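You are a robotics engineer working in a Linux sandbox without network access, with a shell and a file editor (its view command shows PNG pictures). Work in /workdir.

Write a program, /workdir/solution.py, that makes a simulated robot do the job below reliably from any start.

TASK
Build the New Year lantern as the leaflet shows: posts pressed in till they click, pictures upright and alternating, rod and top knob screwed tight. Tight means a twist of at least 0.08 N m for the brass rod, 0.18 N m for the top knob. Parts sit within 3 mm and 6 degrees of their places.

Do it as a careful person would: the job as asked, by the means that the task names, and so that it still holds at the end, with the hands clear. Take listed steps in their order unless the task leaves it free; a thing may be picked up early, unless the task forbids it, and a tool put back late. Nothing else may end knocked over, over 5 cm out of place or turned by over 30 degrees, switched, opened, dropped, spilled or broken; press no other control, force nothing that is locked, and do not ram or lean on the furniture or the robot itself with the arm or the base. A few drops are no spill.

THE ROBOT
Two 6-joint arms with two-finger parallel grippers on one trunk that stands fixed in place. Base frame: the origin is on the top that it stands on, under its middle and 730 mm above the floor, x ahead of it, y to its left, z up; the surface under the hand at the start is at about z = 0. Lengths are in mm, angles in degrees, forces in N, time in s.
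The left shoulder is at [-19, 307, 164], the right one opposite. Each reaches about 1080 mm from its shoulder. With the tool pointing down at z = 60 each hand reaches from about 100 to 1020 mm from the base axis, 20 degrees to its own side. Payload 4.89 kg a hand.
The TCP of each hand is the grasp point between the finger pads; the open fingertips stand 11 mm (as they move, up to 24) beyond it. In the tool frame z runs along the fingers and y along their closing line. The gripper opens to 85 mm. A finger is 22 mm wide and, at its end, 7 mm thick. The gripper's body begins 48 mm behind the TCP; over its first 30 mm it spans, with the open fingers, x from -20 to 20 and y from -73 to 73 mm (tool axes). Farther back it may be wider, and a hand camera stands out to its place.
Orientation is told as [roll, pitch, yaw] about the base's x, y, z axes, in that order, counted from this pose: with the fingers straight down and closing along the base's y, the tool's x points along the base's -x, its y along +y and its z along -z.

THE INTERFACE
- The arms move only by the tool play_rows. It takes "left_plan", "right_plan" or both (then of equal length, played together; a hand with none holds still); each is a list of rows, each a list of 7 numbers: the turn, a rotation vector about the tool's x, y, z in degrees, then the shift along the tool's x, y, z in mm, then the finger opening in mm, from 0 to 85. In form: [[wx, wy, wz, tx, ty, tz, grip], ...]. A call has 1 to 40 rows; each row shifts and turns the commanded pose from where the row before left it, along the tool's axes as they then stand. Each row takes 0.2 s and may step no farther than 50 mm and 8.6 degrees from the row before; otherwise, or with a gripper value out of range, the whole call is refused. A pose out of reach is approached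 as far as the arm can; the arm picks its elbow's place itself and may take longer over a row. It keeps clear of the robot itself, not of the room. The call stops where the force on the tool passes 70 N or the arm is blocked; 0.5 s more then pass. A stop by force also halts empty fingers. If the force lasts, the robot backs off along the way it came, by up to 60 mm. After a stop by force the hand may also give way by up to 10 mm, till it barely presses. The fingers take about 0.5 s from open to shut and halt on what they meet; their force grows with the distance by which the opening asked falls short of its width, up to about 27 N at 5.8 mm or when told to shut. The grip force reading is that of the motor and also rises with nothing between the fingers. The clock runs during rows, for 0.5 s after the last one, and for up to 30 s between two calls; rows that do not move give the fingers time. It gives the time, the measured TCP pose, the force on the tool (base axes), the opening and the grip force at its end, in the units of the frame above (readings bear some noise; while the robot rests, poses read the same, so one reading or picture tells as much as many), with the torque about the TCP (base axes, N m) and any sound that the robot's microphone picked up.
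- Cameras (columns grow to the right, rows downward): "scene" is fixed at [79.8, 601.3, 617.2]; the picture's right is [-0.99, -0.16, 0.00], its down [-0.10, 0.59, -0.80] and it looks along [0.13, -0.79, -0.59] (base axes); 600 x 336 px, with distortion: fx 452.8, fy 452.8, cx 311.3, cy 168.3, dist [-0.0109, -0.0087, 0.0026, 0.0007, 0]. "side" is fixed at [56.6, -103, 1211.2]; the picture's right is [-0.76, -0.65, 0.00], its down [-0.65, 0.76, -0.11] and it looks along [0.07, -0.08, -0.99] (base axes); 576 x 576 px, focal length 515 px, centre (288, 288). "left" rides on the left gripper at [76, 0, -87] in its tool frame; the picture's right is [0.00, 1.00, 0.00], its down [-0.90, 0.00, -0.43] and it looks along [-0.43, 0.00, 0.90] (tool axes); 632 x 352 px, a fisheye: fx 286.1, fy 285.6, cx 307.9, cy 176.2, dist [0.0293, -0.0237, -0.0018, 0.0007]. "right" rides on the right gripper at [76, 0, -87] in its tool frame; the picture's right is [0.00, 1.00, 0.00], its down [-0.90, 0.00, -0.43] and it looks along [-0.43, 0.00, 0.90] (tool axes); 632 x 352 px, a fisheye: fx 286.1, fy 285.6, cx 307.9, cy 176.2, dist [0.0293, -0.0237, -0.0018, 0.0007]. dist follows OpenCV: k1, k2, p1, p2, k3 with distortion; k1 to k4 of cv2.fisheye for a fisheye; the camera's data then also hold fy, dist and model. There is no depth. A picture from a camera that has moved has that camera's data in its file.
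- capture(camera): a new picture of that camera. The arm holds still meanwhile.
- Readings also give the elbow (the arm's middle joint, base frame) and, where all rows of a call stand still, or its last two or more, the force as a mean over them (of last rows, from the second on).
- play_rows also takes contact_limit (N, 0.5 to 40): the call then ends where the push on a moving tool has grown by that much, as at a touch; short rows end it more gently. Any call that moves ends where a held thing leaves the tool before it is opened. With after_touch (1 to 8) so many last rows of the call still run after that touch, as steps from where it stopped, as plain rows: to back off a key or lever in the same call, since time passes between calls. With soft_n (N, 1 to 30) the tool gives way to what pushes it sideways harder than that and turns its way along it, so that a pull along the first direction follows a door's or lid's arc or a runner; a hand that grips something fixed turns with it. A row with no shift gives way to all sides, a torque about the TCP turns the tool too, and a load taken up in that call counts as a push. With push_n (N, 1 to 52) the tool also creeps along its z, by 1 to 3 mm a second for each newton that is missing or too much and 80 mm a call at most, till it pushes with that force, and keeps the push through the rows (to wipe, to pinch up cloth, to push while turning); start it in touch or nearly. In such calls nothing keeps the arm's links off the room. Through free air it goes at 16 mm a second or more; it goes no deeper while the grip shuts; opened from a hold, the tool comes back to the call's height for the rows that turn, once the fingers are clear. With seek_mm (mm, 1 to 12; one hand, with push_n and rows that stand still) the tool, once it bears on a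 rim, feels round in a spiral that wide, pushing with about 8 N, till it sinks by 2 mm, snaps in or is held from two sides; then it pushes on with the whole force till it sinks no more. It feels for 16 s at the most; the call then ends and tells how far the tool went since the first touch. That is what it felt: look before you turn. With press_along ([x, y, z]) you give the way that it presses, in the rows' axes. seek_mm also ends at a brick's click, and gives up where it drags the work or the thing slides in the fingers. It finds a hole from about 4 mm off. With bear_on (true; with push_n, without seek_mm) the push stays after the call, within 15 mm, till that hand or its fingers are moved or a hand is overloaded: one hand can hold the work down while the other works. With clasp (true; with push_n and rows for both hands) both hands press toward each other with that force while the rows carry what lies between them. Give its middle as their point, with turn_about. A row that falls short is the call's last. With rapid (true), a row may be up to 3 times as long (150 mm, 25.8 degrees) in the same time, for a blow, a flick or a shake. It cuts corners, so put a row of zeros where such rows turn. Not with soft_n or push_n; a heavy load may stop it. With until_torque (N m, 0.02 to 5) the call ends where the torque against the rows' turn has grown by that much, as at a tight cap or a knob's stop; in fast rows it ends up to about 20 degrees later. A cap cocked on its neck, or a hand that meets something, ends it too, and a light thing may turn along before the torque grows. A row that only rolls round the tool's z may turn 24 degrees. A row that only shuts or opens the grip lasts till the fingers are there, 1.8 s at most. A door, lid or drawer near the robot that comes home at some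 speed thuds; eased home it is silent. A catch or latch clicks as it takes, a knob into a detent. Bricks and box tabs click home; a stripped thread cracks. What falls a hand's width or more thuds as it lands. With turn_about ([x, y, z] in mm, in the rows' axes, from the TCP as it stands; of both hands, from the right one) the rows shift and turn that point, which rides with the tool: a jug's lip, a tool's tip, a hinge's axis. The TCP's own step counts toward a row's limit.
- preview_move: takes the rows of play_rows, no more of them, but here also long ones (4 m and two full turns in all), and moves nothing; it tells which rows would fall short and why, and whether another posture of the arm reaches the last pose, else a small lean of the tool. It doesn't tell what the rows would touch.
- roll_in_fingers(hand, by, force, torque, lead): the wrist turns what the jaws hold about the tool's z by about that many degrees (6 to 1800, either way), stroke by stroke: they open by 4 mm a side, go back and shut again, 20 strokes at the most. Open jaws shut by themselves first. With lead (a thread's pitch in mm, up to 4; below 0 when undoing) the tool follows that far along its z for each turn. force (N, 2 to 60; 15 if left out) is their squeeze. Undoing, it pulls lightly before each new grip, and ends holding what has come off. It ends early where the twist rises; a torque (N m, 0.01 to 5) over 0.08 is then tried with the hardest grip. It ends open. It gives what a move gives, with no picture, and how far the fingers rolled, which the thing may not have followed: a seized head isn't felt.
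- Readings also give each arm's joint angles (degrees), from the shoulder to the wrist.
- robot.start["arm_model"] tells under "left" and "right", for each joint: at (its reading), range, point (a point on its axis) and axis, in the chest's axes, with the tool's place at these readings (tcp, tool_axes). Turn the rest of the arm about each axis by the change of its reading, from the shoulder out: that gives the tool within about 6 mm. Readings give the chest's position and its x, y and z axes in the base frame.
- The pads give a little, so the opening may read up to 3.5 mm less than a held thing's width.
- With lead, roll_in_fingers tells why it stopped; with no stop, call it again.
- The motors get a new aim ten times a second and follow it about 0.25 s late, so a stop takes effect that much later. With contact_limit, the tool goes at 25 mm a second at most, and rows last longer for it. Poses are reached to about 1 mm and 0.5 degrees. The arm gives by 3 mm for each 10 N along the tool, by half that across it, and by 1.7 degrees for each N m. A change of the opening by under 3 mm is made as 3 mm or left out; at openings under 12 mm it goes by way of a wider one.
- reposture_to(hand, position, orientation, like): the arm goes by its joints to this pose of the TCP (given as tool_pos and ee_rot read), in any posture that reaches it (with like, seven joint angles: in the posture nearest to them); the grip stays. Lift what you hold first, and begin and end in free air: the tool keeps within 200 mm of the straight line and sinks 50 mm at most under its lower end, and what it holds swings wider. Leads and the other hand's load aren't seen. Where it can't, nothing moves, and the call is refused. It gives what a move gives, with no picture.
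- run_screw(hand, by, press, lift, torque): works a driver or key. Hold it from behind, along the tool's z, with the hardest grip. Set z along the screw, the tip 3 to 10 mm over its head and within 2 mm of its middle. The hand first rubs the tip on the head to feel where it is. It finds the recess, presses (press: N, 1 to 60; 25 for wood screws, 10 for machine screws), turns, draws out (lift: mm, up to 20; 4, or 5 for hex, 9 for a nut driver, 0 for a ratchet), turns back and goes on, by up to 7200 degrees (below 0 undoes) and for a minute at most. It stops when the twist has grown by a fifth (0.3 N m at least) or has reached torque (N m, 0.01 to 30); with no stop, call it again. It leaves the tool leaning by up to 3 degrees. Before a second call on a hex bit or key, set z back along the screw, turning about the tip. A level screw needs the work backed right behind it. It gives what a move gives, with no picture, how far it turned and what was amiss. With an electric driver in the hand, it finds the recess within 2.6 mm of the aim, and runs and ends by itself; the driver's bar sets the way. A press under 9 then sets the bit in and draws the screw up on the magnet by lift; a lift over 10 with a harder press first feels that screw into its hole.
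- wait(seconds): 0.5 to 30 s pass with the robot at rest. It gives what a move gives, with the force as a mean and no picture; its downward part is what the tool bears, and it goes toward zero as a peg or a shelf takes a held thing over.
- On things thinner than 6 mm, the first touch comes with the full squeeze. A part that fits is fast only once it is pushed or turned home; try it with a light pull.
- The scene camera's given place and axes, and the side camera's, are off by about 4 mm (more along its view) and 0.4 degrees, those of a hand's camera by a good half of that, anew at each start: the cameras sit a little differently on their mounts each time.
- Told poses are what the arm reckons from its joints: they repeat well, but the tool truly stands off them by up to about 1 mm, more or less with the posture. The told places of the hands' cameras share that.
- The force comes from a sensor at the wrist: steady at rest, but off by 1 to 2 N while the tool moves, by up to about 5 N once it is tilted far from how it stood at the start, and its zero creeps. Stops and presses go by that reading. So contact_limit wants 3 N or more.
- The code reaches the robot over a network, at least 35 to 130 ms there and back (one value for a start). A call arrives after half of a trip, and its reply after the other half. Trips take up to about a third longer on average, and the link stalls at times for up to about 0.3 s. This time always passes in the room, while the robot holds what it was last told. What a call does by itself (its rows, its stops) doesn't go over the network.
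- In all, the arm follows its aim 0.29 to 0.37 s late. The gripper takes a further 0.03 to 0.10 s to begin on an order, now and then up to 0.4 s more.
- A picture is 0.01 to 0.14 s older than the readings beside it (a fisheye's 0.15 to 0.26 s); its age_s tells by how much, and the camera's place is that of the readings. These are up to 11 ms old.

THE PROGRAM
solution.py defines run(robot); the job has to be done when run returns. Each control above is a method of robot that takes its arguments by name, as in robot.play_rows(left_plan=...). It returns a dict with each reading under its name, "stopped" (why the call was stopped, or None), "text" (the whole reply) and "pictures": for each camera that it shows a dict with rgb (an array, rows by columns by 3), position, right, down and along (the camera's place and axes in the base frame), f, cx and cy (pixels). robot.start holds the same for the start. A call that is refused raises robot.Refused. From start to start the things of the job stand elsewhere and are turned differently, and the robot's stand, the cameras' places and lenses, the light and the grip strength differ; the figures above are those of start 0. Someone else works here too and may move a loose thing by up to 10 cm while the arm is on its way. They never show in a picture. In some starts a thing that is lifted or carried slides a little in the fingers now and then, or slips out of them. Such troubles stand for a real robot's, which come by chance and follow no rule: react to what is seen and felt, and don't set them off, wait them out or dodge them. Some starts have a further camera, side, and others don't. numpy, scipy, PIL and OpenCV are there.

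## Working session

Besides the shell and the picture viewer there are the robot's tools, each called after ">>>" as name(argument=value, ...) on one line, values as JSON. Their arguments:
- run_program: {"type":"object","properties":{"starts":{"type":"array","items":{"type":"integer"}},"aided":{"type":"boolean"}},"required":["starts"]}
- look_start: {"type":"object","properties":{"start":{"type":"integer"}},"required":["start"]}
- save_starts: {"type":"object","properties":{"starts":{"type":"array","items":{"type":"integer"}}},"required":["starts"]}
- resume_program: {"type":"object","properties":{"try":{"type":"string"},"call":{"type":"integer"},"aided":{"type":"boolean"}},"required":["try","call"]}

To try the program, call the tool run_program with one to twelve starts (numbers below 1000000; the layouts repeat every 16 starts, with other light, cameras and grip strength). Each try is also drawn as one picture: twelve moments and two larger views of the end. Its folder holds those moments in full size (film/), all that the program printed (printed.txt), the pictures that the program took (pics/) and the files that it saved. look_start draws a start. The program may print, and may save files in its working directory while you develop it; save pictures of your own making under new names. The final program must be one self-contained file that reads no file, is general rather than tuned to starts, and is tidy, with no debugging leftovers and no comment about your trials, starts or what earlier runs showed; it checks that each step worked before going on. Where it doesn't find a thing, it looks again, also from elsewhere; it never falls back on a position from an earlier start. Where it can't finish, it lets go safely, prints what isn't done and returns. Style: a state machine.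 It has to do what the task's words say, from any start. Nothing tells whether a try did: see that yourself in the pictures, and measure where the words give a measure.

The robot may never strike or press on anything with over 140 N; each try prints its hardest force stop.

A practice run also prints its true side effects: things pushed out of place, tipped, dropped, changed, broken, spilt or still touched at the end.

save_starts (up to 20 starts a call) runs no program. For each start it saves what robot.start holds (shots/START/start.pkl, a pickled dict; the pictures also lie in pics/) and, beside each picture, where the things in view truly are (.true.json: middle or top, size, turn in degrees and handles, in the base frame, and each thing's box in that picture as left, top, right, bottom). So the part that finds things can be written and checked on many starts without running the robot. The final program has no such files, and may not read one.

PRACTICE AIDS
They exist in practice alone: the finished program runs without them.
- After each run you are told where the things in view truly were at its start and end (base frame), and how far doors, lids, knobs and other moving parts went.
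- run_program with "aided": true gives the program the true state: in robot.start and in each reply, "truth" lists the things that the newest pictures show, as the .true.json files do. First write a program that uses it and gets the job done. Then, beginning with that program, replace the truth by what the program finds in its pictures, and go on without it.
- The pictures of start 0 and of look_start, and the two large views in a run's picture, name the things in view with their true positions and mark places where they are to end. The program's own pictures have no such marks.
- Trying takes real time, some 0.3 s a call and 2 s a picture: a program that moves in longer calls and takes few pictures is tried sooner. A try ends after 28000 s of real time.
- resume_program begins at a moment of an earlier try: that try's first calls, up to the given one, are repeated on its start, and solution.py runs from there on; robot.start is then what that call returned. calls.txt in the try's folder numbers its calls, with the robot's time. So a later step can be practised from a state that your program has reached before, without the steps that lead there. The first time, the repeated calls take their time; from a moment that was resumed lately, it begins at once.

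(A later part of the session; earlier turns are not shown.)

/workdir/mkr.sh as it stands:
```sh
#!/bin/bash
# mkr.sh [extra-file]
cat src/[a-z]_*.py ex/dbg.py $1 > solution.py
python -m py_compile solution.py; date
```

```bash
cd /workdir && cat src/f_eye.py
```

```text
# ---------------------------------------------------------------- looking

TABLE_SPOTS = np.array([(x, y, 20) for x in range(-60, 700, 40) for y in range(-1100, 320, 40)], float)
HULL_STEP, HULL_LEVELS = 20.0, vec(12, 35, 65, 100, 140, 185, 235, 290)
GOOD_FIT = 0.45

# A fitted pose, the share of the outline that lies on edges there, the share of the body that has the right colour,
# and whether that is enough to believe it.
Sighting = collections.namedtuple("Sighting", "pose on_edges tone good")


def convincing(kind, on_edges, tone):
    if kind in (RACK, STAND):
        return on_edges > 0.34
    if tone is None:
        return on_edges > GOOD_FIT
    return tone > 0.1 and on_edges > max(0.15 if kind is POST else 0.3, 0.62 - 0.55 * tone)


def likeness(views, points, colour, blockers):
    """The share of the points that have this colour in the views, or None where they are out of sight."""
    shares = vec([], *[sample(view.colours, view.pixels(points))[in_sight(view, points, blockers)] @ colour
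                       for view in views])
    return float(np.minimum(shares, 1).mean()) if len(shares) > 3 else None


def upright_lead(views, thing, blockers):
    """How much more a pane or a post looks right way round at its pose than the other way, from -1 to 1."""
    if thing.kind is POST:
        tip, past = (likeness(views, thing.pose(points), POST.colour, blockers) for points in (PIN_TIP, PAST_FOOT))
        return (0.5 if tip is None else tip) - (0.5 if past is None else past)
    leads, weights = [0.0], [0.03]
    for view in views if thing.kind in PANES else ():
        side = thing.pose.R[:, 1] @ unit(view.camera.p - thing.pose(thing.kind.middle))
        points = thing.pose(PANE_FACE + (0, math.copysign(2, side), 0))
        seen, heights = in_sight(view, points, blockers), PANE_FACE[:, 2]
        if abs(side) > 0.15 and seen.mean() > 0.4:
            red, green, _ = sample(view.tones, view.pixels(points)).T + 0.05
            paint_on = np.maximum(green / red - np.median((green / red)[seen]), 0)
            paint_on /= paint_on[seen].mean() + 1e-4
            top, bottom = (np.mean(vec(paint_on[seen & end], [0.4] * 20)) for end in (heights > 92, heights < 34))
            leads.append(np.clip(1.5 * (top - bottom), -1, 1))
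            weights.append(abs(side) * seen.mean() ** 2)
    return float(np.average(leads, weights=weights))


def sight(view, camera, spots, blockers):
    """How well a hand camera at this pose would see each spot, from 0 to 1."""
    rays, centres = spots - camera.p, blockers[:, :3] - camera.p
    away = np.linalg.norm(rays, axis=1)
    along = unit(rays) @ centres.T
    passing = np.sum(centres ** 2, 1) - along ** 2
    covered = np.any((passing < blockers[:, 3] ** 2) & (along > 0) & (along < away[:, None]), 1)
    return view.shows(view.pixels(spots, camera)) * ~covered * np.minimum(1, -rays[:, 2] / away * (520 / away) ** 2)


def vantages(swings, count=900):
    """Joint angles that hold the hand high over the table."""
    draw = np.random.default_rng(0).uniform
    for _ in range(count):
        lift, bend = draw(-25, 40), draw(25, 115)
        q = vec(swings[int(draw(0, len(swings)))], lift, 0, bend, lift + bend + draw(-55, 45), draw(45, 135),
                draw(-160, 160))
        points, tool = chain(q)
        if 380 < tool.p[2] < 680 and (points[5] - ARM_BASE) @ heading(q[0]) > 130:
            yield q


def arm_bulk(q):
    return np.vstack([PEDESTAL, arm_balls(chain(q)[0])[:-5]])


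def clutter_seen(views, known):
    """Solids for what stands on the table besides the known things: all that no view looks past to bare wood."""
    cells = np.dstack(np.meshgrid(*[np.arange(a, b, HULL_STEP) for a, b in zip(TABLE_LOW + 20, TABLE_HIGH + (0, 300))],
                                  indexing="ij"))
    points = np.concatenate([np.broadcast_to(cells, (len(HULL_LEVELS), *cells.shape)),
                             np.broadcast_to(HULL_LEVELS[:, None, None, None], (len(HULL_LEVELS), *cells.shape[:2], 1))], 3)
    free = np.zeros(points.shape[:3], bool)
    for view in views:
        wood = cv2.erode(((view.colours[..., 0] > 0.4) * view.open).astype(np.uint8), np.ones((5, 5), np.uint8))
        free |= sample(wood, view.pixels(points), cv2.INTER_NEAREST) > 0
    height = vec(0, HULL_LEVELS + 15)[np.cumprod(~free, 0).sum(0)]
    ground = points[0].reshape(-1, 3)
    footprints = np.vstack([known, solid(ARM_BASE, 0, SHOULDER_SWEEP), solid((0, 0), 0, 70)])
    height[footprint_gaps(ground, footprints).reshape(height.shape) < 38] = 0
    table = np.flatnonzero(free[0][(cells[:, 0, 0] > 100) & (cells[:, 0, 0] < 520)].mean(0) > 0.4)
    edge = cells[0, table.min(), 1] - HULL_STEP
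    height[:, :table.min() + 3] = 0
    labels, _ = ndimage.label(height)
    height[np.bincount(labels.ravel())[labels] < 4] = 0
    height = ndimage.maximum_filter(height, 2)[1::2, 1::2]
    centres = cells[1::2, 1::2] - HULL_STEP / 2
    solids = [solid(centres[at], height[at], 0, (HULL_STEP, HULL_STEP)) for at in zip(*np.nonzero(height))]
    return np.vstack(solids + [solid((300, edge - 500), 12, 0, (600, 500))]), edge


class Eye:
    """Takes pictures with the hand cameras, and finds and measures things in them."""

    def __init__(self, arm, world):
        self.arm, self.world = arm, world
        self.mount = CAMERA_MOUNT
        self.lens = View(arm.robot.start["pictures"]["right"], arm.tool)

    def snap(self, hand="right"):
        picture = self.arm.robot.capture(camera=hand)["pictures"][hand]
        reply = self.arm.reply
        view = View(picture, read_tool(reply, hand), reply[hand + "_finger_gap"],
                    self.mount if hand == "right" else CAMERA_MOUNT)
        view.hide(np.vstack([MAST, arm_bulk(self.arm.joints), arm_bulk(vec(reply["left_joint angles"])) * (1, -1, 1, 1)]))
        return view

    def look_round(self, count, seen, swings=None, interest=1.0):
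        """Views from the high places that add most to what has been seen of the table's spots."""
        room = self.arm.room()
        least = vec(22, -math.inf if swings is not None else 10, 8)
        swings = np.arange(-120.0, 70, 10) if swings is None else swings
        places = np.array([q for q in vantages(swings) if np.all(room(q) > least)]).reshape(-1, 7)
        sights = np.array([sight(self.lens, tool_at(q) @ CAMERA_MOUNT, TABLE_SPOTS,
                                 np.vstack([self.world.fixed, arm_bulk(q)])) for q in places])
        untried, views = np.ones(len(places), bool), []
        while len(views) < count and untried.any():
            gain = (interest * np.exp(-seen) * (1 - np.exp(-sights))).sum(1)
            best = np.argmax(untried * (gain + 1e-6) / (900 + np.abs(places - self.arm.joints).max(1)))
            way = find_route(self.arm.joints, places[best], room, tries=0)
            if way is None and abs(places[best, 0] - self.arm.joints[0]) > 5:
                untried &= places[:, 0] != places[best, 0]
            untried[best] = False
            if way is not None and self.arm.follow(way):
                views.append(self.snap())
                seen += sights[best]
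        return views

    def look_at(self, point, distance, yaw=None, lean=0.0):
        """A view of the point from about this far, yaw and lean, or from as near to that as there is room."""
        room, now = self.arm.room(), self.arm.joints
        sides = (-0.9, 0.9) if self.arm.held and self.arm.held.kind.radius > 27 else (0,)
        options = []
        for turned, leant, away, aside in itertools.product(range(-180, 180, 20), (0, -20, -40, 20, 40), (1, 1.3, 1.7), sides):
            axes = tool_axes(turned + (yaw or 0), lean + leant)
            camera = Pose(R=axes) @ CAMERA_MOUNT
            q = joints_for(Pose(point - camera.p - away * distance * camera.R @ unit(vec(aside, 0, 1)), axes))
            if q is not None:
                change = np.abs(q - now).max() / 4 if yaw is None else abs(turned)
                options.append((change + 1.5 * abs(leant) + 100 * away, q))
        fitting = (q for _, q in sorted(options, key=lambda option: option[0]) if np.all(room(q) > (18, 6, 5))
                   and sight(self.lens, tool_at(q) @ CAMERA_MOUNT, point[None], arm_bulk(q))[0] > 0)
        for q in itertools.islice(fitting, 12):
            way = find_route(self.arm.joints, q, room, tries=0)
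            if way is not None and self.arm.follow(way):
                return self.snap()
        return None

    def look_about(self, point, distance, stances=((0, 1, 0), (110, 1, -15), (220, 1, 0))):
        """Views of the point, each from a stance: a turn from where the hand is, a share of the distance, a lean."""
        yaw, way = bearing(-self.arm.tool.R[:, 0]), 1 if self.arm.joints[6] > 0 else -1
        views = [self.look_at(point, share * distance, yaw + way * turned, lean) for turned, share, lean in stances]
        return [view for view in views if view]

    def shape_of(self, members):
        """The outline function of some things together, in the frame of the first."""
        if len(members) == 1:
            return members[0].kind.outline
        seats = [members[0].pose.inverse() @ thing.pose for thing in members]
        solids = np.vstack([thing.solids(seat) for thing, seat in zip(members, seats)])

        def shape(eye):
            outline = np.vstack([moved(seat, thing.kind.outline(seat.inverse()(eye)))
                                 for thing, seat in zip(members, seats)])
            return outline[~hidden(outline[:, :3], eye, solids)]

        return shape

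    def blockers(self, members, views):
        """The solids of the other things that may hide these."""
        solids, middle = self.world.known(members), members[0].pose.p
        reach = max(norm((view.camera.p - middle)[:2]) for view in views) + 110
        return solids[footprint_gaps(middle[None], solids, nearest=False)[0] < reach]

    def sighting(self, views, members, shifts, turns, slack):
        """Fits the pose of the first of some things, near where it is thought to be, to the views."""
        thing, shape, blockers = members[0], self.shape_of(members), self.blockers(members, views)
        pose = search_outline(views, shape, thing.pose, shifts, turns, blockers)
        pose, on_edges, _ = fit_outline(views, shape, pose, slack, blockers)
        tone = likeness(views, pose(thing.kind.core), thing.kind.colour, blockers) if len(members) == 1 else None
        return Sighting(pose, on_edges, tone, convincing(thing.kind, on_edges, tone))

    def measure(self, views, thing, shifts=disc(0), turns=(0,), slack=None):
        """Looks for a thing, with all that it holds, near where it should be; notes where it is if it is found."""
        seen = self.sighting(views, self.world.group(thing), shifts, turns, thing.slack if slack is None else slack)
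        note("measure", thing, seen.pose, seen.on_edges, seen.tone, views, None, seen.good)
        if seen.good:
            thing.put(seen.pose, thing.holder)
        return seen.good

    def confirm(self, view, thing, *search, **options):
        """Measures a thing that has to be there; one that has just been searched for is believed without that."""
        believed, thing.just_found = thing.just_found, False
        if not self.measure([view], thing, *search, **options) and not believed:
            raise Missing(thing)

    def fits(self, views, members, start):
        """Sightings of some things near a rough pose: resting on the table, if that is close, and as they seem."""
        thing, kind = members[0], members[0].kind
        thing.put(kind.flipped(start) if kind is TUBE and start.tilt > 90 else start)
        turns = range(-30, 30, 3) if kind.fold == 6 else range(-6, 7, 2)
        shifts = disc(0.45 * kind.radius, 2.5) if kind.radius > 60 else disc(8, 1.3)
        free = self.sighting(views, members, shifts, turns, vec(6, 6, 6, 6, 6, 6 * bool(kind.fold))).pose
        rest = kind.resting(free, 10)
        for variant in [rest] * bool(rest) + [free] * (not kind.resting(free)):
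            thing.put(variant)
            yield self.sighting(views, members, disc(4 * (variant is rest)), (0,), thing.slack), variant is rest

    def candidates(self, views, thing, centre, reach, guesses):
        """Sightings of a thing, however it lies, within reach of the centre, with their merits; the best first."""
        kind, members, last = thing.kind, self.world.group(thing), thing.pose
        others = [other for other in self.world.things if other.pose and other not in members]
        thing.put(Pose())
        coloured = [member for member in members if member.kind not in (RACK, STAND)] or members
        colour = np.max([member.kind.colour for member in coloured], 0)
        clutter = [skin_of(vec(block[:7], 0, block[8])) for block in self.world.clutter[:-1] if last]
        backdrops = [Backdrop(view, others, clutter, colour) for view in views]
        body = np.vstack([member.pose(member.kind.core) for member in coloured])
        if kind in (RACK, STAND) or len(members) > 1:
            drawn = [Pose()], last.yaw + vec(-28, 28) * (kind is not BASE), 0
        else:
            drawn = [Pose(), kind.lying or Pose()] + [ON_EDGE] * (kind in PANES), (0, 360), 90 if kind.lying else 15
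        poses = likely_poses(backdrops, np.vstack([member.solids() for member in coloured]), *drawn, centre, reach)
        around = self.world.known(members)

        def rated(start):
            for seen, rests in self.fits(views, members, start):
                thing.put(seen.pose)
                verdict, shown = sum(backdrop.verdicts(seen.pose(body)) for backdrop in backdrops).mean(1)
                gap = point_gaps(thing.points, around).min()
                sunk = max(0, -gap - 3) * (rests or start not in guesses)
                unseen = seen.tone is None and len(members) == 1
                doubt = 0.03 * sunk + 0.2 * (gap > 10 and not rests) + 0.5 * (seen.pose.tilt > 135 or unseen)
                doubt -= 0.25 * (kind in (RACK, STAND))  # their wood hardly stands out from the table's
                lead = upright_lead(views, thing, self.blockers(members, views))
                yield seen.on_edges + 0.8 * verdict / (shown + 0.3) + 0.3 * lead - doubt, seen

        found = sorted((pair for start in poses + guesses for pair in rated(start)), key=lambda pair: -pair[0])
        if kind.lying and kind is not TUBE:
            found += [pair for _, seen in found[:4] for pair in rated(kind.flipped(seen.pose))]
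        found.sort(key=lambda pair: -pair[0])
        thing.put(last)
        note("candidates", thing, centre, reach, guesses, views, found)
        return found

    def finds(self, thing, guesses):
        """Poses of a thing that hold up from close by, with their merits: near where it was last, then anywhere."""
        kind, last, covered = thing.kind, thing.pose, np.zeros(len(TABLE_SPOTS))
        centre, views = (last(kind.middle) if last else ARM_BASE) * (1, 1, 0), []
        self.world.haunt(thing, guesses)
        for reach in (230, 450, FAR) if last else (FAR, FAR):
            thing.put(last)
            near = 0.02 + (np.linalg.norm(TABLE_SPOTS - centre, axis=1) < reach)
            views += self.look_about(centre, 380) if reach < 300 else self.look_round(5, covered, None, near)
            leads = []
            for merit, far in self.candidates(views, thing, centre, reach, guesses) if views else ():
                apart = all(norm(far.pose(kind.middle) - other.pose(kind.middle)) > 40 for _, other in leads)
                if apart and (far.tone is None or far.tone > 0.2):
                    leads.append((merit, far))
            self.world.haunt(thing, [far.pose for _, far in leads[:3]])
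            for merit, seen in leads[:2]:
                middle = seen.pose(kind.middle)
                thing.put(seen.pose)
                close = self.look_about(middle, 200 + kind.radius)
                if len(close) > 1:
                    near_by = [seen.pose] + [guess for guess in guesses if norm(guess(kind.middle) - middle) < 60]
                    merit, seen = self.candidates(close, thing, middle, 40, near_by)[0]
                if seen.good and seen.on_edges > 0.4:
                    yield merit, seen.pose

    def search(self, thing, guesses):
        """Finds a thing anew, and looks on while the best find leaves a doubt; tells whether it found it."""
        best = (0.7, None)
        for find in self.finds(thing, guesses):
            best = max(best, find, key=lambda pair: pair[0])
            if best[0] > 0.95:
                break
        thing.put(best[1])
        thing.just_found = best[1] is not None
        return thing.just_found

    def settle_on(self, views, thing):
        """Lays a roughly placed thing on its edges in several far views."""
        members = self.world.group(thing)
        shape, blockers = self.shape_of(members), self.world.known(members)
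        views = sorted((view for view in views if view.shows(view.pixels(thing.pose(thing.kind.skin))).mean() > 0.6),
                       key=lambda view: norm(view.camera.p - thing.pose.p))[:4]
        if views:
            pose = search_outline(views, shape, thing.pose, disc(18, 2), range(-10, 11, 2), blockers)
            thing.put(fit_outline(views, shape, pose, thing.slack, blockers, (3, 2))[0])

    def calibrate(self, base):
        """Fits the camera's place on the hand to views of the base from several sides."""
        views = self.look_about(base.pose((0, 0, BASE_TOP)), 190, (
            (0, 1, 0), (80, 1.6, 0), (160, 1, -20), (240, 1, 0), (240, 1.2, -55), (300, 1.05, 25), (40, 1.2, -50)))
        if len(views) < 5:
            raise Trouble("there is no room to look at the base")
        self.confirm(views[0], base, disc(12), range(-8, 9, 2))
        pose, on_edges, mount = fit_outline(views, BASE.outline, base.pose, base.slack, self.blockers([base], views),
                                            (9, 6, 4, 3, 2, 2), vec(3, 3, 3, 0.5, 0.5, 0.5))
        note("calibrate", base, pose, on_edges, CAMERA_MOUNT.inverse() @ mount)
        if on_edges < GOOD_FIT:
            raise Trouble("the views of the base do not agree")
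        base.put(pose)
        self.mount = mount
```

```bash
cd /workdir && cat tmp/mock.py | head -80; for i in $(seq 5 15); do tail -1 tmp/snap$i.log; done
```

```text
exec(open('/workdir/tmp/off.py').read())
import traceback
class Mock:
    Refused=KeyError
    def __init__(s,job,q,ql):
        s.job=job; s.q=vec(q); s.tool=tool_at(s.q); s.ql=ql; s.gap=85.; s.t=0; s.calls=0; s.start=job.arm.robot.start; s.width=0; s.worst=vec(99,99,99)
    def reply(s,stopped=None,text=''):
        e=Rotation.from_matrix(s.tool.R@TOOL_DOWN).as_euler('xyz',degrees=True)
        return {'right_tool_pos':s.tool.p,'right_ee_rot':e,'right_joint angles':s.q,'left_joint angles':s.ql,'right_finger_gap':s.gap,'right_contact_force':[0,0,0],'stopped':stopped,'text':text,'t':s.t}
    def play_rows(s,right_plan,**o):
        s.calls+=1; s.t+=0.5
        for r in right_plan:
            assert norm(r[:3])<=8.6 and norm(r[3:6])<=50,r
            s.tool=s.tool@Pose(r[3:6],turn(r[:3])); s.t+=0.2; q=joints_for(s.tool)
            if q is None: print('   !! unreachable',np.round(s.tool.p))
            else: s.q=q
            if r[6]>s.width: s.width=0
            s.gap=max(r[6],s.width)
        return s.reply(text='heard: snap' if 'contact_limit' in o else '')
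    def roll_in_fingers(s,**k):
        s.gap=s.width+8; s.tool=s.tool-8*UP; s.q=joints_for(s.tool); return s.reply('the twist rose to the torque asked for')
def mocked(s):
    job,P=stock(s); m=Mock(job,vec(np.clip(P[0]['q'][0],-160,40),P[-1]['q'][1:]*0+(-5,0,80,75,90,0)),P[-1]['ql']); job.arm.robot=m; job.arm.reply=m.reply(); job.arm.aim=job.arm.tool
    job.eye.snap=lambda *a:1
    job.eye.measure=lambda *a,**k:True
    job.eye.calibrate=lambda base: job.eye.look_about(base.pose((0, 0, BASE_TOP)), 190, ((0, 1, 0), (80, 1.6, 0), (160, 1, -20), (240, 1, 0), (240, 1.2, -55), (300, 1.05, 25), (40, 1.2, -50)))
    f0=job.arm.set_fingers; c0=job.hand.close_on
    def close_on(thing,grip,way): m.next=grip.width; c0(thing,grip,way)
    def set_fingers(o):
        if getattr(m,'next',0): m.width,m.next=m.next,0
        f0(o)
    job.hand.gauge=lambda p:None; job.hand.close_on=close_on; job.arm.set_fingers=set_fingers
    return job,m
def mock(s,verbose=False,until=None,hook=None):
    job,m=mocked(s)
    state=job.clear_rack; t0=time.process_time(); out=[]; LOG.clear(); base0=job.base.pose; rack0=job.rack.pose; n=0; img=None
    while state and n<400:
        n+=1; t=time.process_time(); name=state.__name__; verbose and print(name,flush=True); r0=job.rack.pose; s0=job.stand.pose
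        try: state=state()
        except Trouble as e:
            out.append(f'TROUBLE in {name}: {e}')
            if verbose: traceback.print_exc()
            break
        dt=time.process_time()-t
        if state==job.fetch:
            e=job.errand; out.append(f'{e.part.kind.name[:2]}{e.move.merit*10:.0f}' if e.place.holder is job.base else f'PARK:{e.part.kind.name[:4]}>{e.place.holder.kind.name if e.place.holder else "table"}{e.move.merit*10:.0f}')
        if job.rack.pose is not r0: out.append(f'rack{np.round(job.rack.pose.gap_to(rack0))}')
        if job.stand.pose is not s0: out.append(f'stand')
        if name=='calibrate': out.append(f'base{np.round(job.base.pose.gap_to(base0))}'); img=mapimg(job,str(s))
        if dt>8: out.append(f'({name} {dt:.0f}s)')
        if hook: state=hook(job,state,m,out) or state
        if until and job.built>=until: break
    if job.astray(): out.append('ASTRAY')
    print(s,f'cpu {time.process_time()-t0:.0f} robot {m.t:.0f} calls {m.calls}',' '.join(out),flush=True)
    return job,(img if img is not None else mapimg(job,str(s)))
if sys.argv[1:] and sys.argv[0].endswith('mock.py'):
    for s in map(int,sys.argv[1:]): cv2.imwrite(f'/workdir/tmp/map{s}.png',mock(s)[1])
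5 cpu 61 robot 711 calls 244 rack[96. 10.] PARK:base>table13 (place_base 26s) base[114. 120.] ro13 li13 sh11 po9 po13 po12 po13 po13 po13 cr12 bl13 bl13 bl12 ba13 ba13 ba12 ro13 ja13 to13 rack[17. 10.]
6 cpu 58 robot 702 calls 243 rack[96.  0.] PARK:base>table12 (place_base 24s) base[125. 120.] ro13 li13 sh11 po9 po13 po12 po13 po13 po12 cr12 bl13 bl12 bl12 ba13 ba13 ba12 ro13 ja13 to13 rack[16.  0.]
7 cpu 83 robot 893 calls 289 PARK:base>table13 (place_base 19s) base[517.  60.] PARK:rod>table12 PARK:rod>table12 ro12 stand li13 sh13 po12 po13 po12 po13 po13 po13 cr12 bl13 bl13 bl12 ba13 ba13 ba12 ro13 PARK:jade>table9 (next_step 15s) ja13 to13 stand
8 cpu 87 robot 766 calls 262 rack[28. 50.] PARK:base>table13 (place_base 23s) base[50. 60.] ro13 li13 sh13 po12 po12 po13 po12 po13 po12 cr12 bl12 bl13 rack[39. 50.] bl11 ba13 ba12 ba12 ro13 ja13 PARK:top >table12 to13 rack[39. 10.] (tidy 22s)
9 cpu 64 robot 719 calls 242 PARK:base>table12 (place_base 29s) base[163. 180.] ro13 li13 sh12 po12 po13 po12 po13 po13 po12 cr12 bl13 bl13 bl12 ba13 ba13 ba12 ro13 ja13 PARK:top >table11 to13
10 cpu 151 robot 795 calls 275 rack[217.  60.] PARK:base>table13 (place_base 34s) base[ 35. 120.] ro13 li13 sh13 po12 po13 po12 po13 po13 po13 cr12 bl13 bl13 bl12 ba13 ba13 ba12 ro13 ja13 PARK:top >table12 to13 rack[106.  40.] (tidy 27s) rack[35. 20.] (tidy 24s) rack[35. 10.] (tidy 21s) rack[20. 10.]
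11 cpu 67 robot 705 calls 243 rack[96. 50.] PARK:base>table13 (place_base 30s) base[108.  60.] ro13 li13 sh13 po12 po13 po12 po13 po13 po13 cr12 bl13 bl13 bl12 ba13 ba13 ba12 ro13 ja13 to13 rack[11. 10.]
12 cpu 70 robot 713 calls 250 rack[32.  0.] PARK:base>table12 (place_base 31s) base[181. 180.] ro13 li13 sh6 po12 po12 po13 po13 po13 po13 cr12 bl13 bl13 bl12 ba13 ba13 ba12 ro13 ja12 PARK:top >table12 to13 rack[16.  0.]
13 cpu 62 robot 736 calls 255 rack[96.  0.] PARK:base>table13 (place_base 25s) base[114. 120.] ro13 li13 sh11 po9 po13 po12 po13 po13 po12 cr12 bl13 bl13 bl12 ba13 ba12 ba12 ro13 ja12 PARK:top >table11 to13 rack[16.  0.]
14 cpu 67 robot 706 calls 252 rack[80.  0.] PARK:base>table12 (place_base 30s) base[126. 120.] ro12 li13 sh11 po12 po13 po12 po13 po13 po13 cr12 bl13 bl13 bl12 ba12 ba12 ba13 ro13 ja13 PARK:top >table12 to13 rack[16.  0.]
15 cpu 59 robot 678 calls 232 rack[112.   0.] (place_base 26s) base[0. 0.] ro13 li13 sh13 po12 po12 po13 po13 po13 po13 cr12 bl13 bl13 bl12 ba13 ba13 ba12 ro13 ja13 to13 rack[16.  0.]
```

```bash
cd /workdir && sed -i 's/job.hand.gauge=lambda p:None;/job.hand.gauge=lambda p:None; job.hand.measure_held=lambda *a,**k:None;/' tmp/mock.py && ./mkr.sh && (timeout 500 python tmp/mock.py 0 > tmp/m0.log 2>&1 & timeout 500 python tmp/mock.py 8 > tmp/m8.log 2>&1; wait; cat tmp/m0.log tmp/m8.log)
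```

```text
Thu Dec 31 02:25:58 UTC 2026
0 cpu 75 robot 842 calls 273 PARK:base>table12 (place_base 24s) base[586. 120.] PARK:rod>table12 ro12 li13 sh13 po12 po11 po12 po12 po10 po12 cr12 bl12 bl12 bl12 ba13 ba13 ba12 PARK:roof>table13 (next_step 13s) ro13 ja12 PARK:top >table12 to13
8 cpu 86 robot 772 calls 263 rack[28. 50.] PARK:base>table13 (place_base 26s) base[50. 60.] ro13 li13 sh13 po12 po12 po13 po12 po13 po12 cr12 bl12 bl13 rack[39. 50.] bl11 ba13 ba12 ba12 ro13 ja13 PARK:top >table12 to13 rack[39. 10.] (tidy 21s)
```

```bash
cd /workdir && cat > ex/sab.py <<'E'
SABOTAGE = {43: {('post', 2): 0.1, ('post', 5): 0.25}, 45: {('blossom pane', 2): 0.12, ('bamboo pane', 1): 0.25},
            47: {('rod', 1): 0.15, ('top knob', 1): 0.15}, 51: {('crown', 1): 0.2, ('jade ring', 1): 0.15, ('shade tube', 1): 0.15}}
E
./mkr.sh ex/sab.py
```

```text
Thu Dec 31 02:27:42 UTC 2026
```

>>> run_program(starts=[38,40,42,43,44,45,46,47,48,49,51,52], aided=true)

```text
start 38: the simulator could not run this start; take another

start 40: the simulator could not run this start; take another

start 42: the simulator could not run this start; take another

start 43: the simulator could not run this start; take another

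start 44: the simulator could not run this start; take another

start 45: the simulator could not run this start; take another

start 46: the simulator could not run this start; take another

start 47: the simulator could not run this start; take another

start 48: the simulator could not run this start; take another

start 49: the simulator could not run this start; take another

start 51: the simulator could not run this start; take another

start 52: the simulator could not run this start; take another
```

```bash
cd /workdir && ls -lt runs | head -20; df -h /workdir /tmp | cat; du -sh runs; free -m; python -c "import solution; print('ok')"
```

```text
total 412
drwxr-xr-x 4 agent agent 4096 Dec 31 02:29 037_start49
drwxr-xr-x 4 agent agent 4096 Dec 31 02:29 037_start45
drwxr-xr-x 4 agent agent 4096 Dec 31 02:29 037_start47
drwxr-xr-x 4 agent agent 4096 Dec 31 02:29 037_start52
drwxr-xr-x 4 agent agent 4096 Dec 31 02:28 037_start43
drwxr-xr-x 4 agent agent 4096 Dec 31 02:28 037_start48
drwxr-xr-x 4 agent agent 4096 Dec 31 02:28 037_start44
drwxr-xr-x 4 agent agent 4096 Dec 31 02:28 037_start38
drwxr-xr-x 4 agent agent 4096 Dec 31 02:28 037_start46
drwxr-xr-x 4 agent agent 4096 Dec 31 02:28 037_start42
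drwxr-xr-x 4 agent agent 4096 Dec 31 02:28 037_start40
drwxr-xr-x 4 agent agent 4096 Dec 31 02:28 037_start51
drwxr-xr-x 4 agent agent 4096 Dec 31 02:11 036_start20
drwxr-xr-x 4 agent agent 4096 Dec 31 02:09 036_start38
drwxr-xr-x 4 agent agent 4096 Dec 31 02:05 036_start33
drwxr-xr-x 4 agent agent 4096 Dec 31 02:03 036_start39
drwxr-xr-x 4 agent agent 4096 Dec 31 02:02 036_start37
drwxr-xr-x 4 agent agent 4096 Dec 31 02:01 036_start32
drwxr-xr-x 4 agent agent 4096 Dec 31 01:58 036_start35
Filesystem      Size  Used Avail Use% Mounted on
/dev/vda        252G  4.1G   78G   6% /
/dev/vda        252G  4.1G   78G   6% /
2.5G	runs
               total        used        free      shared  buff/cache   available
Mem:            3984         360        3562          13         302        3624
Swap:              0           0           0
ok
```

```bash
cd /workdir && for s in 38 40 49; do echo == $s; ls -la runs/037_start$s; tail -8 runs/037_start$s/log.txt; cat runs/037_start$s/printed.txt; ls runs/037_start$s/pics | wc -l; done; ps aux | head -30
```

```text
== 38
total 172
drwxr-xr-x   4 agent agent   4096 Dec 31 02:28 .
drwxr-xr-x 105 agent agent   4096 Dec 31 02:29 ..
drwxr-xr-x   2 agent agent  12288 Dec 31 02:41 .link
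-rw-r--r--   1 agent agent   6947 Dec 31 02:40 log.txt
drwxr-xr-x   2 agent agent   4096 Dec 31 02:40 pics
-rw-r--r--   1 agent agent     52 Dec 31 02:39 printed.txt
-rw-r--r--   1 agent agent 137160 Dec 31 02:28 solution.py
[123 460s]   move shade tube [  15.9 -292.8    0. ] z [ 6. -6. -5.] to [ 433.3 -429.6   35.7] z [ 6.  6. -5.] merit 1.26 w 55
[125 473s]   see shade tube ok q 0.79 tone 0.92 moved [0.1 0.3 0. ] 0.0 err [-0.   0.5  0. ] yaw 0 tilt 0.0/0
[128 479s]   grasp shade tube gap 54.0 F [ 0.3 -1.5  0.9] off [ 0.1  0.  -0.2]
[129 481s] bring cpu 76
[133 510s]   see base ok q 0.95 tone None moved [-1.   0.2  0. ] 0.2 err [-0.7  0.6 -0.5] yaw 0 tilt 0.0/0
[135 515s]   see shade tube ok q 0.50 tone 0.81 moved [ 0.3 -1.  -0. ] -0.0 err [ 1.4 -0.4  2.6] yaw 0 tilt 1.0/2
[135 515s]   see base ok q 0.86 tone None moved [ 1. -0.  0.] -0.1 err [ 0.3  0.6 -0.5] yaw 0 tilt 0.0/0
[135 515s] fit cpu 83
Trouble: the shade tube slipped out of the fingers.
88
== 40
total 168
drwxr-xr-x   4 agent agent   4096 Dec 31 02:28 .
drwxr-xr-x 105 agent agent   4096 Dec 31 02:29 ..
drwxr-xr-x   2 agent agent  12288 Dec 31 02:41 .link
-rw-r--r--   1 agent agent   7545 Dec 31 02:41 log.txt
drwxr-xr-x   2 agent agent   4096 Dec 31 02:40 pics
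-rw-r--r--   1 agent agent      0 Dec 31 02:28 printed.txt
-rw-r--r--   1 agent agent 137160 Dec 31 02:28 solution.py
[136 528s] bring cpu 73
[140 543s]   see post ok q 0.76 tone 0.86 moved [-0.5 -0.4  0. ] -0.0 err [171.5 150.8  39.7] yaw 0 tilt 0.1/0
[140 543s]   see base ok q 0.72 tone None moved [0.  0.3 0. ] 0.2 err [-0.9  0.7 -0.5] yaw 0 tilt 0.0/0
[140 543s] fit cpu 74
[143 550s]   lower [ 0.2 -0.5 -1.5] F [0.6 1.3 1.1]
[144 552s]   stop: stopped in row 5 (right hand): LIM F [0.4 1.1 1. ] p [ 365.  -381.   109.7]
[144 552s]   lower [ 0.5 -0.6 -1.5] F [0.4 1.1 1. ]
[146 555s] press cpu 74
84
== 49
total 168
drwxr-xr-x   4 agent agent   4096 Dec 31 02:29 .
drwxr-xr-x 105 agent agent   4096 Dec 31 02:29 ..
drwxr-xr-x   2 agent agent  12288 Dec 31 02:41 .link
-rw-r--r--   1 agent agent   5933 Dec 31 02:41 log.txt
drwxr-xr-x   2 agent agent   4096 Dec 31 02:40 pics
-rw-r--r--   1 agent agent      0 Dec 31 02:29 printed.txt
-rw-r--r--   1 agent agent 137160 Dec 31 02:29 solution.py
[117 473s]   check shade tube True -0.9
[117 473s] next_step cpu 63
[117 473s] fetch cpu 68
[117 473s]   move post [ 200.5 -661.    10. ] z [  0.   0. -10.] to [ 475.9 -318.5   17.7] z [  0.   0. -10.] merit 1.25 w 14
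[120 490s]   see stand ok q 0.54 tone None moved [1.3 0.3 0. ] 1.1 
[120 490s]   see post ok q 0.69 tone 0.81 moved [0. 0. 0.] 0.0 err [44.2 -8.4 -0.5] yaw 0 tilt 0.0/0
[123 496s]   grasp post gap 13.9 F [ 0.8 -0.1  0.8] off [ 0.1 -0.3 -0.4]
[124 498s] bring cpu 68
76
USER       PID %CPU %MEM    VSZ   RSS TTY      STAT START   TIME COMMAND
root         1  0.2  0.3  67432 14712 ?        S<Ll Dec30   2:41 /process_api --firecracker-init --addr 0.0.0.0:2024 --max-ws-buffer-size 32768 --block-local-connections --log-vsock-port 5002 --control-vsock-port 5001 --listen-vsock-port 2024 --tcp-readiness-only --auth-required
root         2  0.0  0.0      0     0 ?        S    Dec30   0:00 [kthreadd]
root         3  0.0  0.0      0     0 ?        S    Dec30   0:00 [pool_workqueue_release]
root         4  0.0  0.0      0     0 ?        I<   Dec30   0:00 [kworker/R-rcu_gp]
root         5  0.0  0.0      0     0 ?        I<   Dec30   0:00 [kworker/R-sync_wq]
root         6  0.0  0.0      0     0 ?        I<   Dec30   0:00 [kworker/R-kvfree_rcu_reclaim]
root         7  0.0  0.0      0     0 ?        I<   Dec30   0:00 [kworker/R-slub_flushwq]
root         8  0.0  0.0      0     0 ?        I<   Dec30   0:00 [kworker/R-netns]
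root        10  0.0  0.0      0     0 ?        I<   Dec30   0:00 [kworker/0:0H-kblockd]
root        13  0.0  0.0      0     0 ?        I<   Dec30   0:00 [kworker/R-mm_percpu_wq]
root        14  0.0  0.0      0     0 ?        S    Dec30   0:00 [ksoftirqd/0]
root        15  0.0  0.0      0     0 ?        I    Dec30   0:03 [rcu_preempt]
root        16  0.0  0.0      0     0 ?        S    Dec30   0:00 [rcu_exp_par_gp_kthread_worker/0]
root        17  0.0  0.0      0     0 ?        S    Dec30   0:00 [rcu_exp_gp_kthread_worker]
root        18  0.0  0.0      0     0 ?        S    Dec30   0:00 [migration/0]
root        19  0.0  0.0      0     0 ?        I<   Dec30   0:00 [kworker/R-vmap_drain]
root        20  0.0  0.0      0     0 ?        I<   Dec30   0:00 [kworker/R-vmap_drain_helpers]
root        21  0.0  0.0      0     0 ?        S    Dec30   0:00 [cpuhp/0]
root        22  0.0  0.0      0     0 ?        S    Dec30   0:00 [cpuhp/1]
root        23  0.0  0.0      0     0 ?        S    Dec30   0:00 [migration/1]
root        24  0.0  0.0      0     0 ?        S    Dec30   0:00 [ksoftirqd/1]
root        26  0.0  0.0      0     0 ?        I<   Dec30   0:00 [kworker/1:0H-kblockd]
root        27  0.0  0.0      0     0 ?        S    Dec30   0:00 [kdevtmpfs]
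root        28  0.0  0.0      0     0 ?        I<   Dec30   0:00 [kworker/R-inet_frag_wq]
root        29  0.0  0.0      0     0 ?        I    Dec30   0:00 [rcu_tasks_kthread]
root        30  0.0  0.0      0     0 ?        I    Dec30   0:00 [rcu_tasks_rude_kthread]
root        31  0.0  0.0      0     0 ?        I<   Dec30   0:00 [kworker/R-cgroup_pidlist_destroy]
root        32  0.0  0.0      0     0 ?        S    Dec30   0:00 [kauditd]
root        33  0.0  0.0      0     0 ?        S<   Dec30   0:00 [pr/ttyS0]
```

```bash
cd /workdir && (dmesg 2>/dev/null | tail -5); for d in runs/037_start*; do echo $d $(stat -c %y $d/log.txt | cut -c12-19) $(tail -1 $d/log.txt | cut -c1-60) "|" $(cat $d/printed.txt | tr '\n' ' '); done; sed -n '/grasp post/,$p' runs/037_start40/log.txt
```

```text
runs/037_start38 02:40:58 [135 515s] fit cpu 83 | Trouble: the shade tube slipped out of the fingers.
runs/037_start40 02:41:02 [146 555s] press cpu 74 |
runs/037_start42 02:41:32 [98 357s] move base [ 299.9 -696.4 -7.3] z [ -0. -0. -1 | Trouble: the base is not where it was. Trouble: the base cannot be reached as it seemed. Trouble: the base cannot be reached as it seemed.
runs/037_start43 02:40:58 [133 514s] press cpu 71 |
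runs/037_start44 02:41:24 [123 384s] move base [ 369.2 -370.6 -6.8] z [ -0. -0. - | Trouble: the views of the base do not agree. Trouble: the base is not where it was. Trouble: the base cannot be reached as it seemed.
runs/037_start45 02:40:58 [118 481s] search cpu 75 | Trouble: the post is not where it was.
runs/037_start46 02:40:45 [133 485s] screw None [ 420.3 -475.2 168.4] {'right_torqu | Trouble: the views of the base do not agree. Trouble: the base is not where it was.
runs/037_start47 02:41:00 [134 384s] grasp rod gap 14.1 F [-1. 0. 1.1] off [-0.1 | Trouble: the rod slipped out of the fingers. Trouble: something is in the way. Trouble: the rod cannot be reached as it seemed. Trouble: something is in the way. Trouble: the rod cannot be reached as it seemed. Trouble: the rod had to be pushed aside.
runs/037_start48 02:40:58 [129 505s] fit cpu 63 |
runs/037_start49 02:41:00 [124 498s] bring cpu 68 |
runs/037_start51 02:41:07 [131 498s] move shade tube [ 11.5 -150. 0. ] z [-4. | Trouble: the shade tube is not where it was. Trouble: the shade tube slipped out of the fingers.
runs/037_start52 02:41:00 [135 404s] bring cpu 146 | Trouble: the base slipped out of the fingers. Trouble: the views of the base do not agree. Trouble: the base is not where it was.
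[120 482s]   grasp post gap 14.1 F [ 0.8  0.8 -0.1] off [-0.1  0.1  0. ]
[121 483s] bring cpu 69
[124 496s]   see post ok q 0.57 tone 0.91 moved [-0.  -0.1 -0. ] 0.0 err [241.7 142.2  38.5] yaw 0 tilt 0.4/0
[124 496s]   see base ok q 0.71 tone None moved [-0.4  0.7  0. ] 0.3 err [-0.4  0.3 -0.5] yaw 0 tilt 0.0/0
[124 496s] fit cpu 69
[126 502s]   stop: stopped in row 15 (right hand): LIM F [-0.2 -0.2  0.5] p [ 435.2 -389.4  109.2]
[126 502s]   lower [ 0.2 -0.5 -1.5] F [-0.2 -0.2  0.5]
[127 504s]   stop: stopped in row 5 (right hand): LIM F [ 0.3 -0.3  1.3] p [ 435.1 -389.6  107.7]
[127 504s]    heard: snap
[127 504s]   lower [ 0.1 -0.7 -3. ] F [ 0.3 -0.3  1.3]
[129 507s] check cpu 69
[130 507s]   see base ok q 0.69 tone None moved [-0.5  0.1  0. ] -0.1 err [-0.9  0.3 -0.5] yaw 0 tilt 0.0/0
[130 507s] next_step cpu 69
[130 507s] fetch cpu 73
[130 507s]   move post [ 228.4 -578.7   10. ] z [  0.   0. -10.] to [ 364.3 -380.8   17.7] z [  0.   0. -10.] merit 1.24 w 14
[132 520s]   see stand ok q 0.46 tone None moved [-0.4 -0.3  0. ] -0.5 
[132 520s]   see post ok q 0.51 tone 0.69 moved [0. 0. 0.] 0.0 err [42.1 -7.2 -0.5] yaw 0 tilt 0.0/0
[135 526s]   grasp post gap 14.1 F [1.1 1.1 0.5] off [ 0.1 -0.1  0.2]
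[136 528s] bring cpu 73
[140 543s]   see post ok q 0.76 tone 0.86 moved [-0.5 -0.4  0. ] -0.0 err [171.5 150.8  39.7] yaw 0 tilt 0.1/0
[140 543s]   see base ok q 0.72 tone None moved [0.  0.3 0. ] 0.2 err [-0.9  0.7 -0.5] yaw 0 tilt 0.0/0
[140 543s] fit cpu 74
[143 550s]   lower [ 0.2 -0.5 -1.5] F [0.6 1.3 1.1]
[144 552s]   stop: stopped in row 5 (right hand): LIM F [0.4 1.1 1. ] p [ 365.  -381.   109.7]
[144 552s]   lower [ 0.5 -0.6 -1.5] F [0.4 1.1 1. ]
[146 555s] press cpu 74
```

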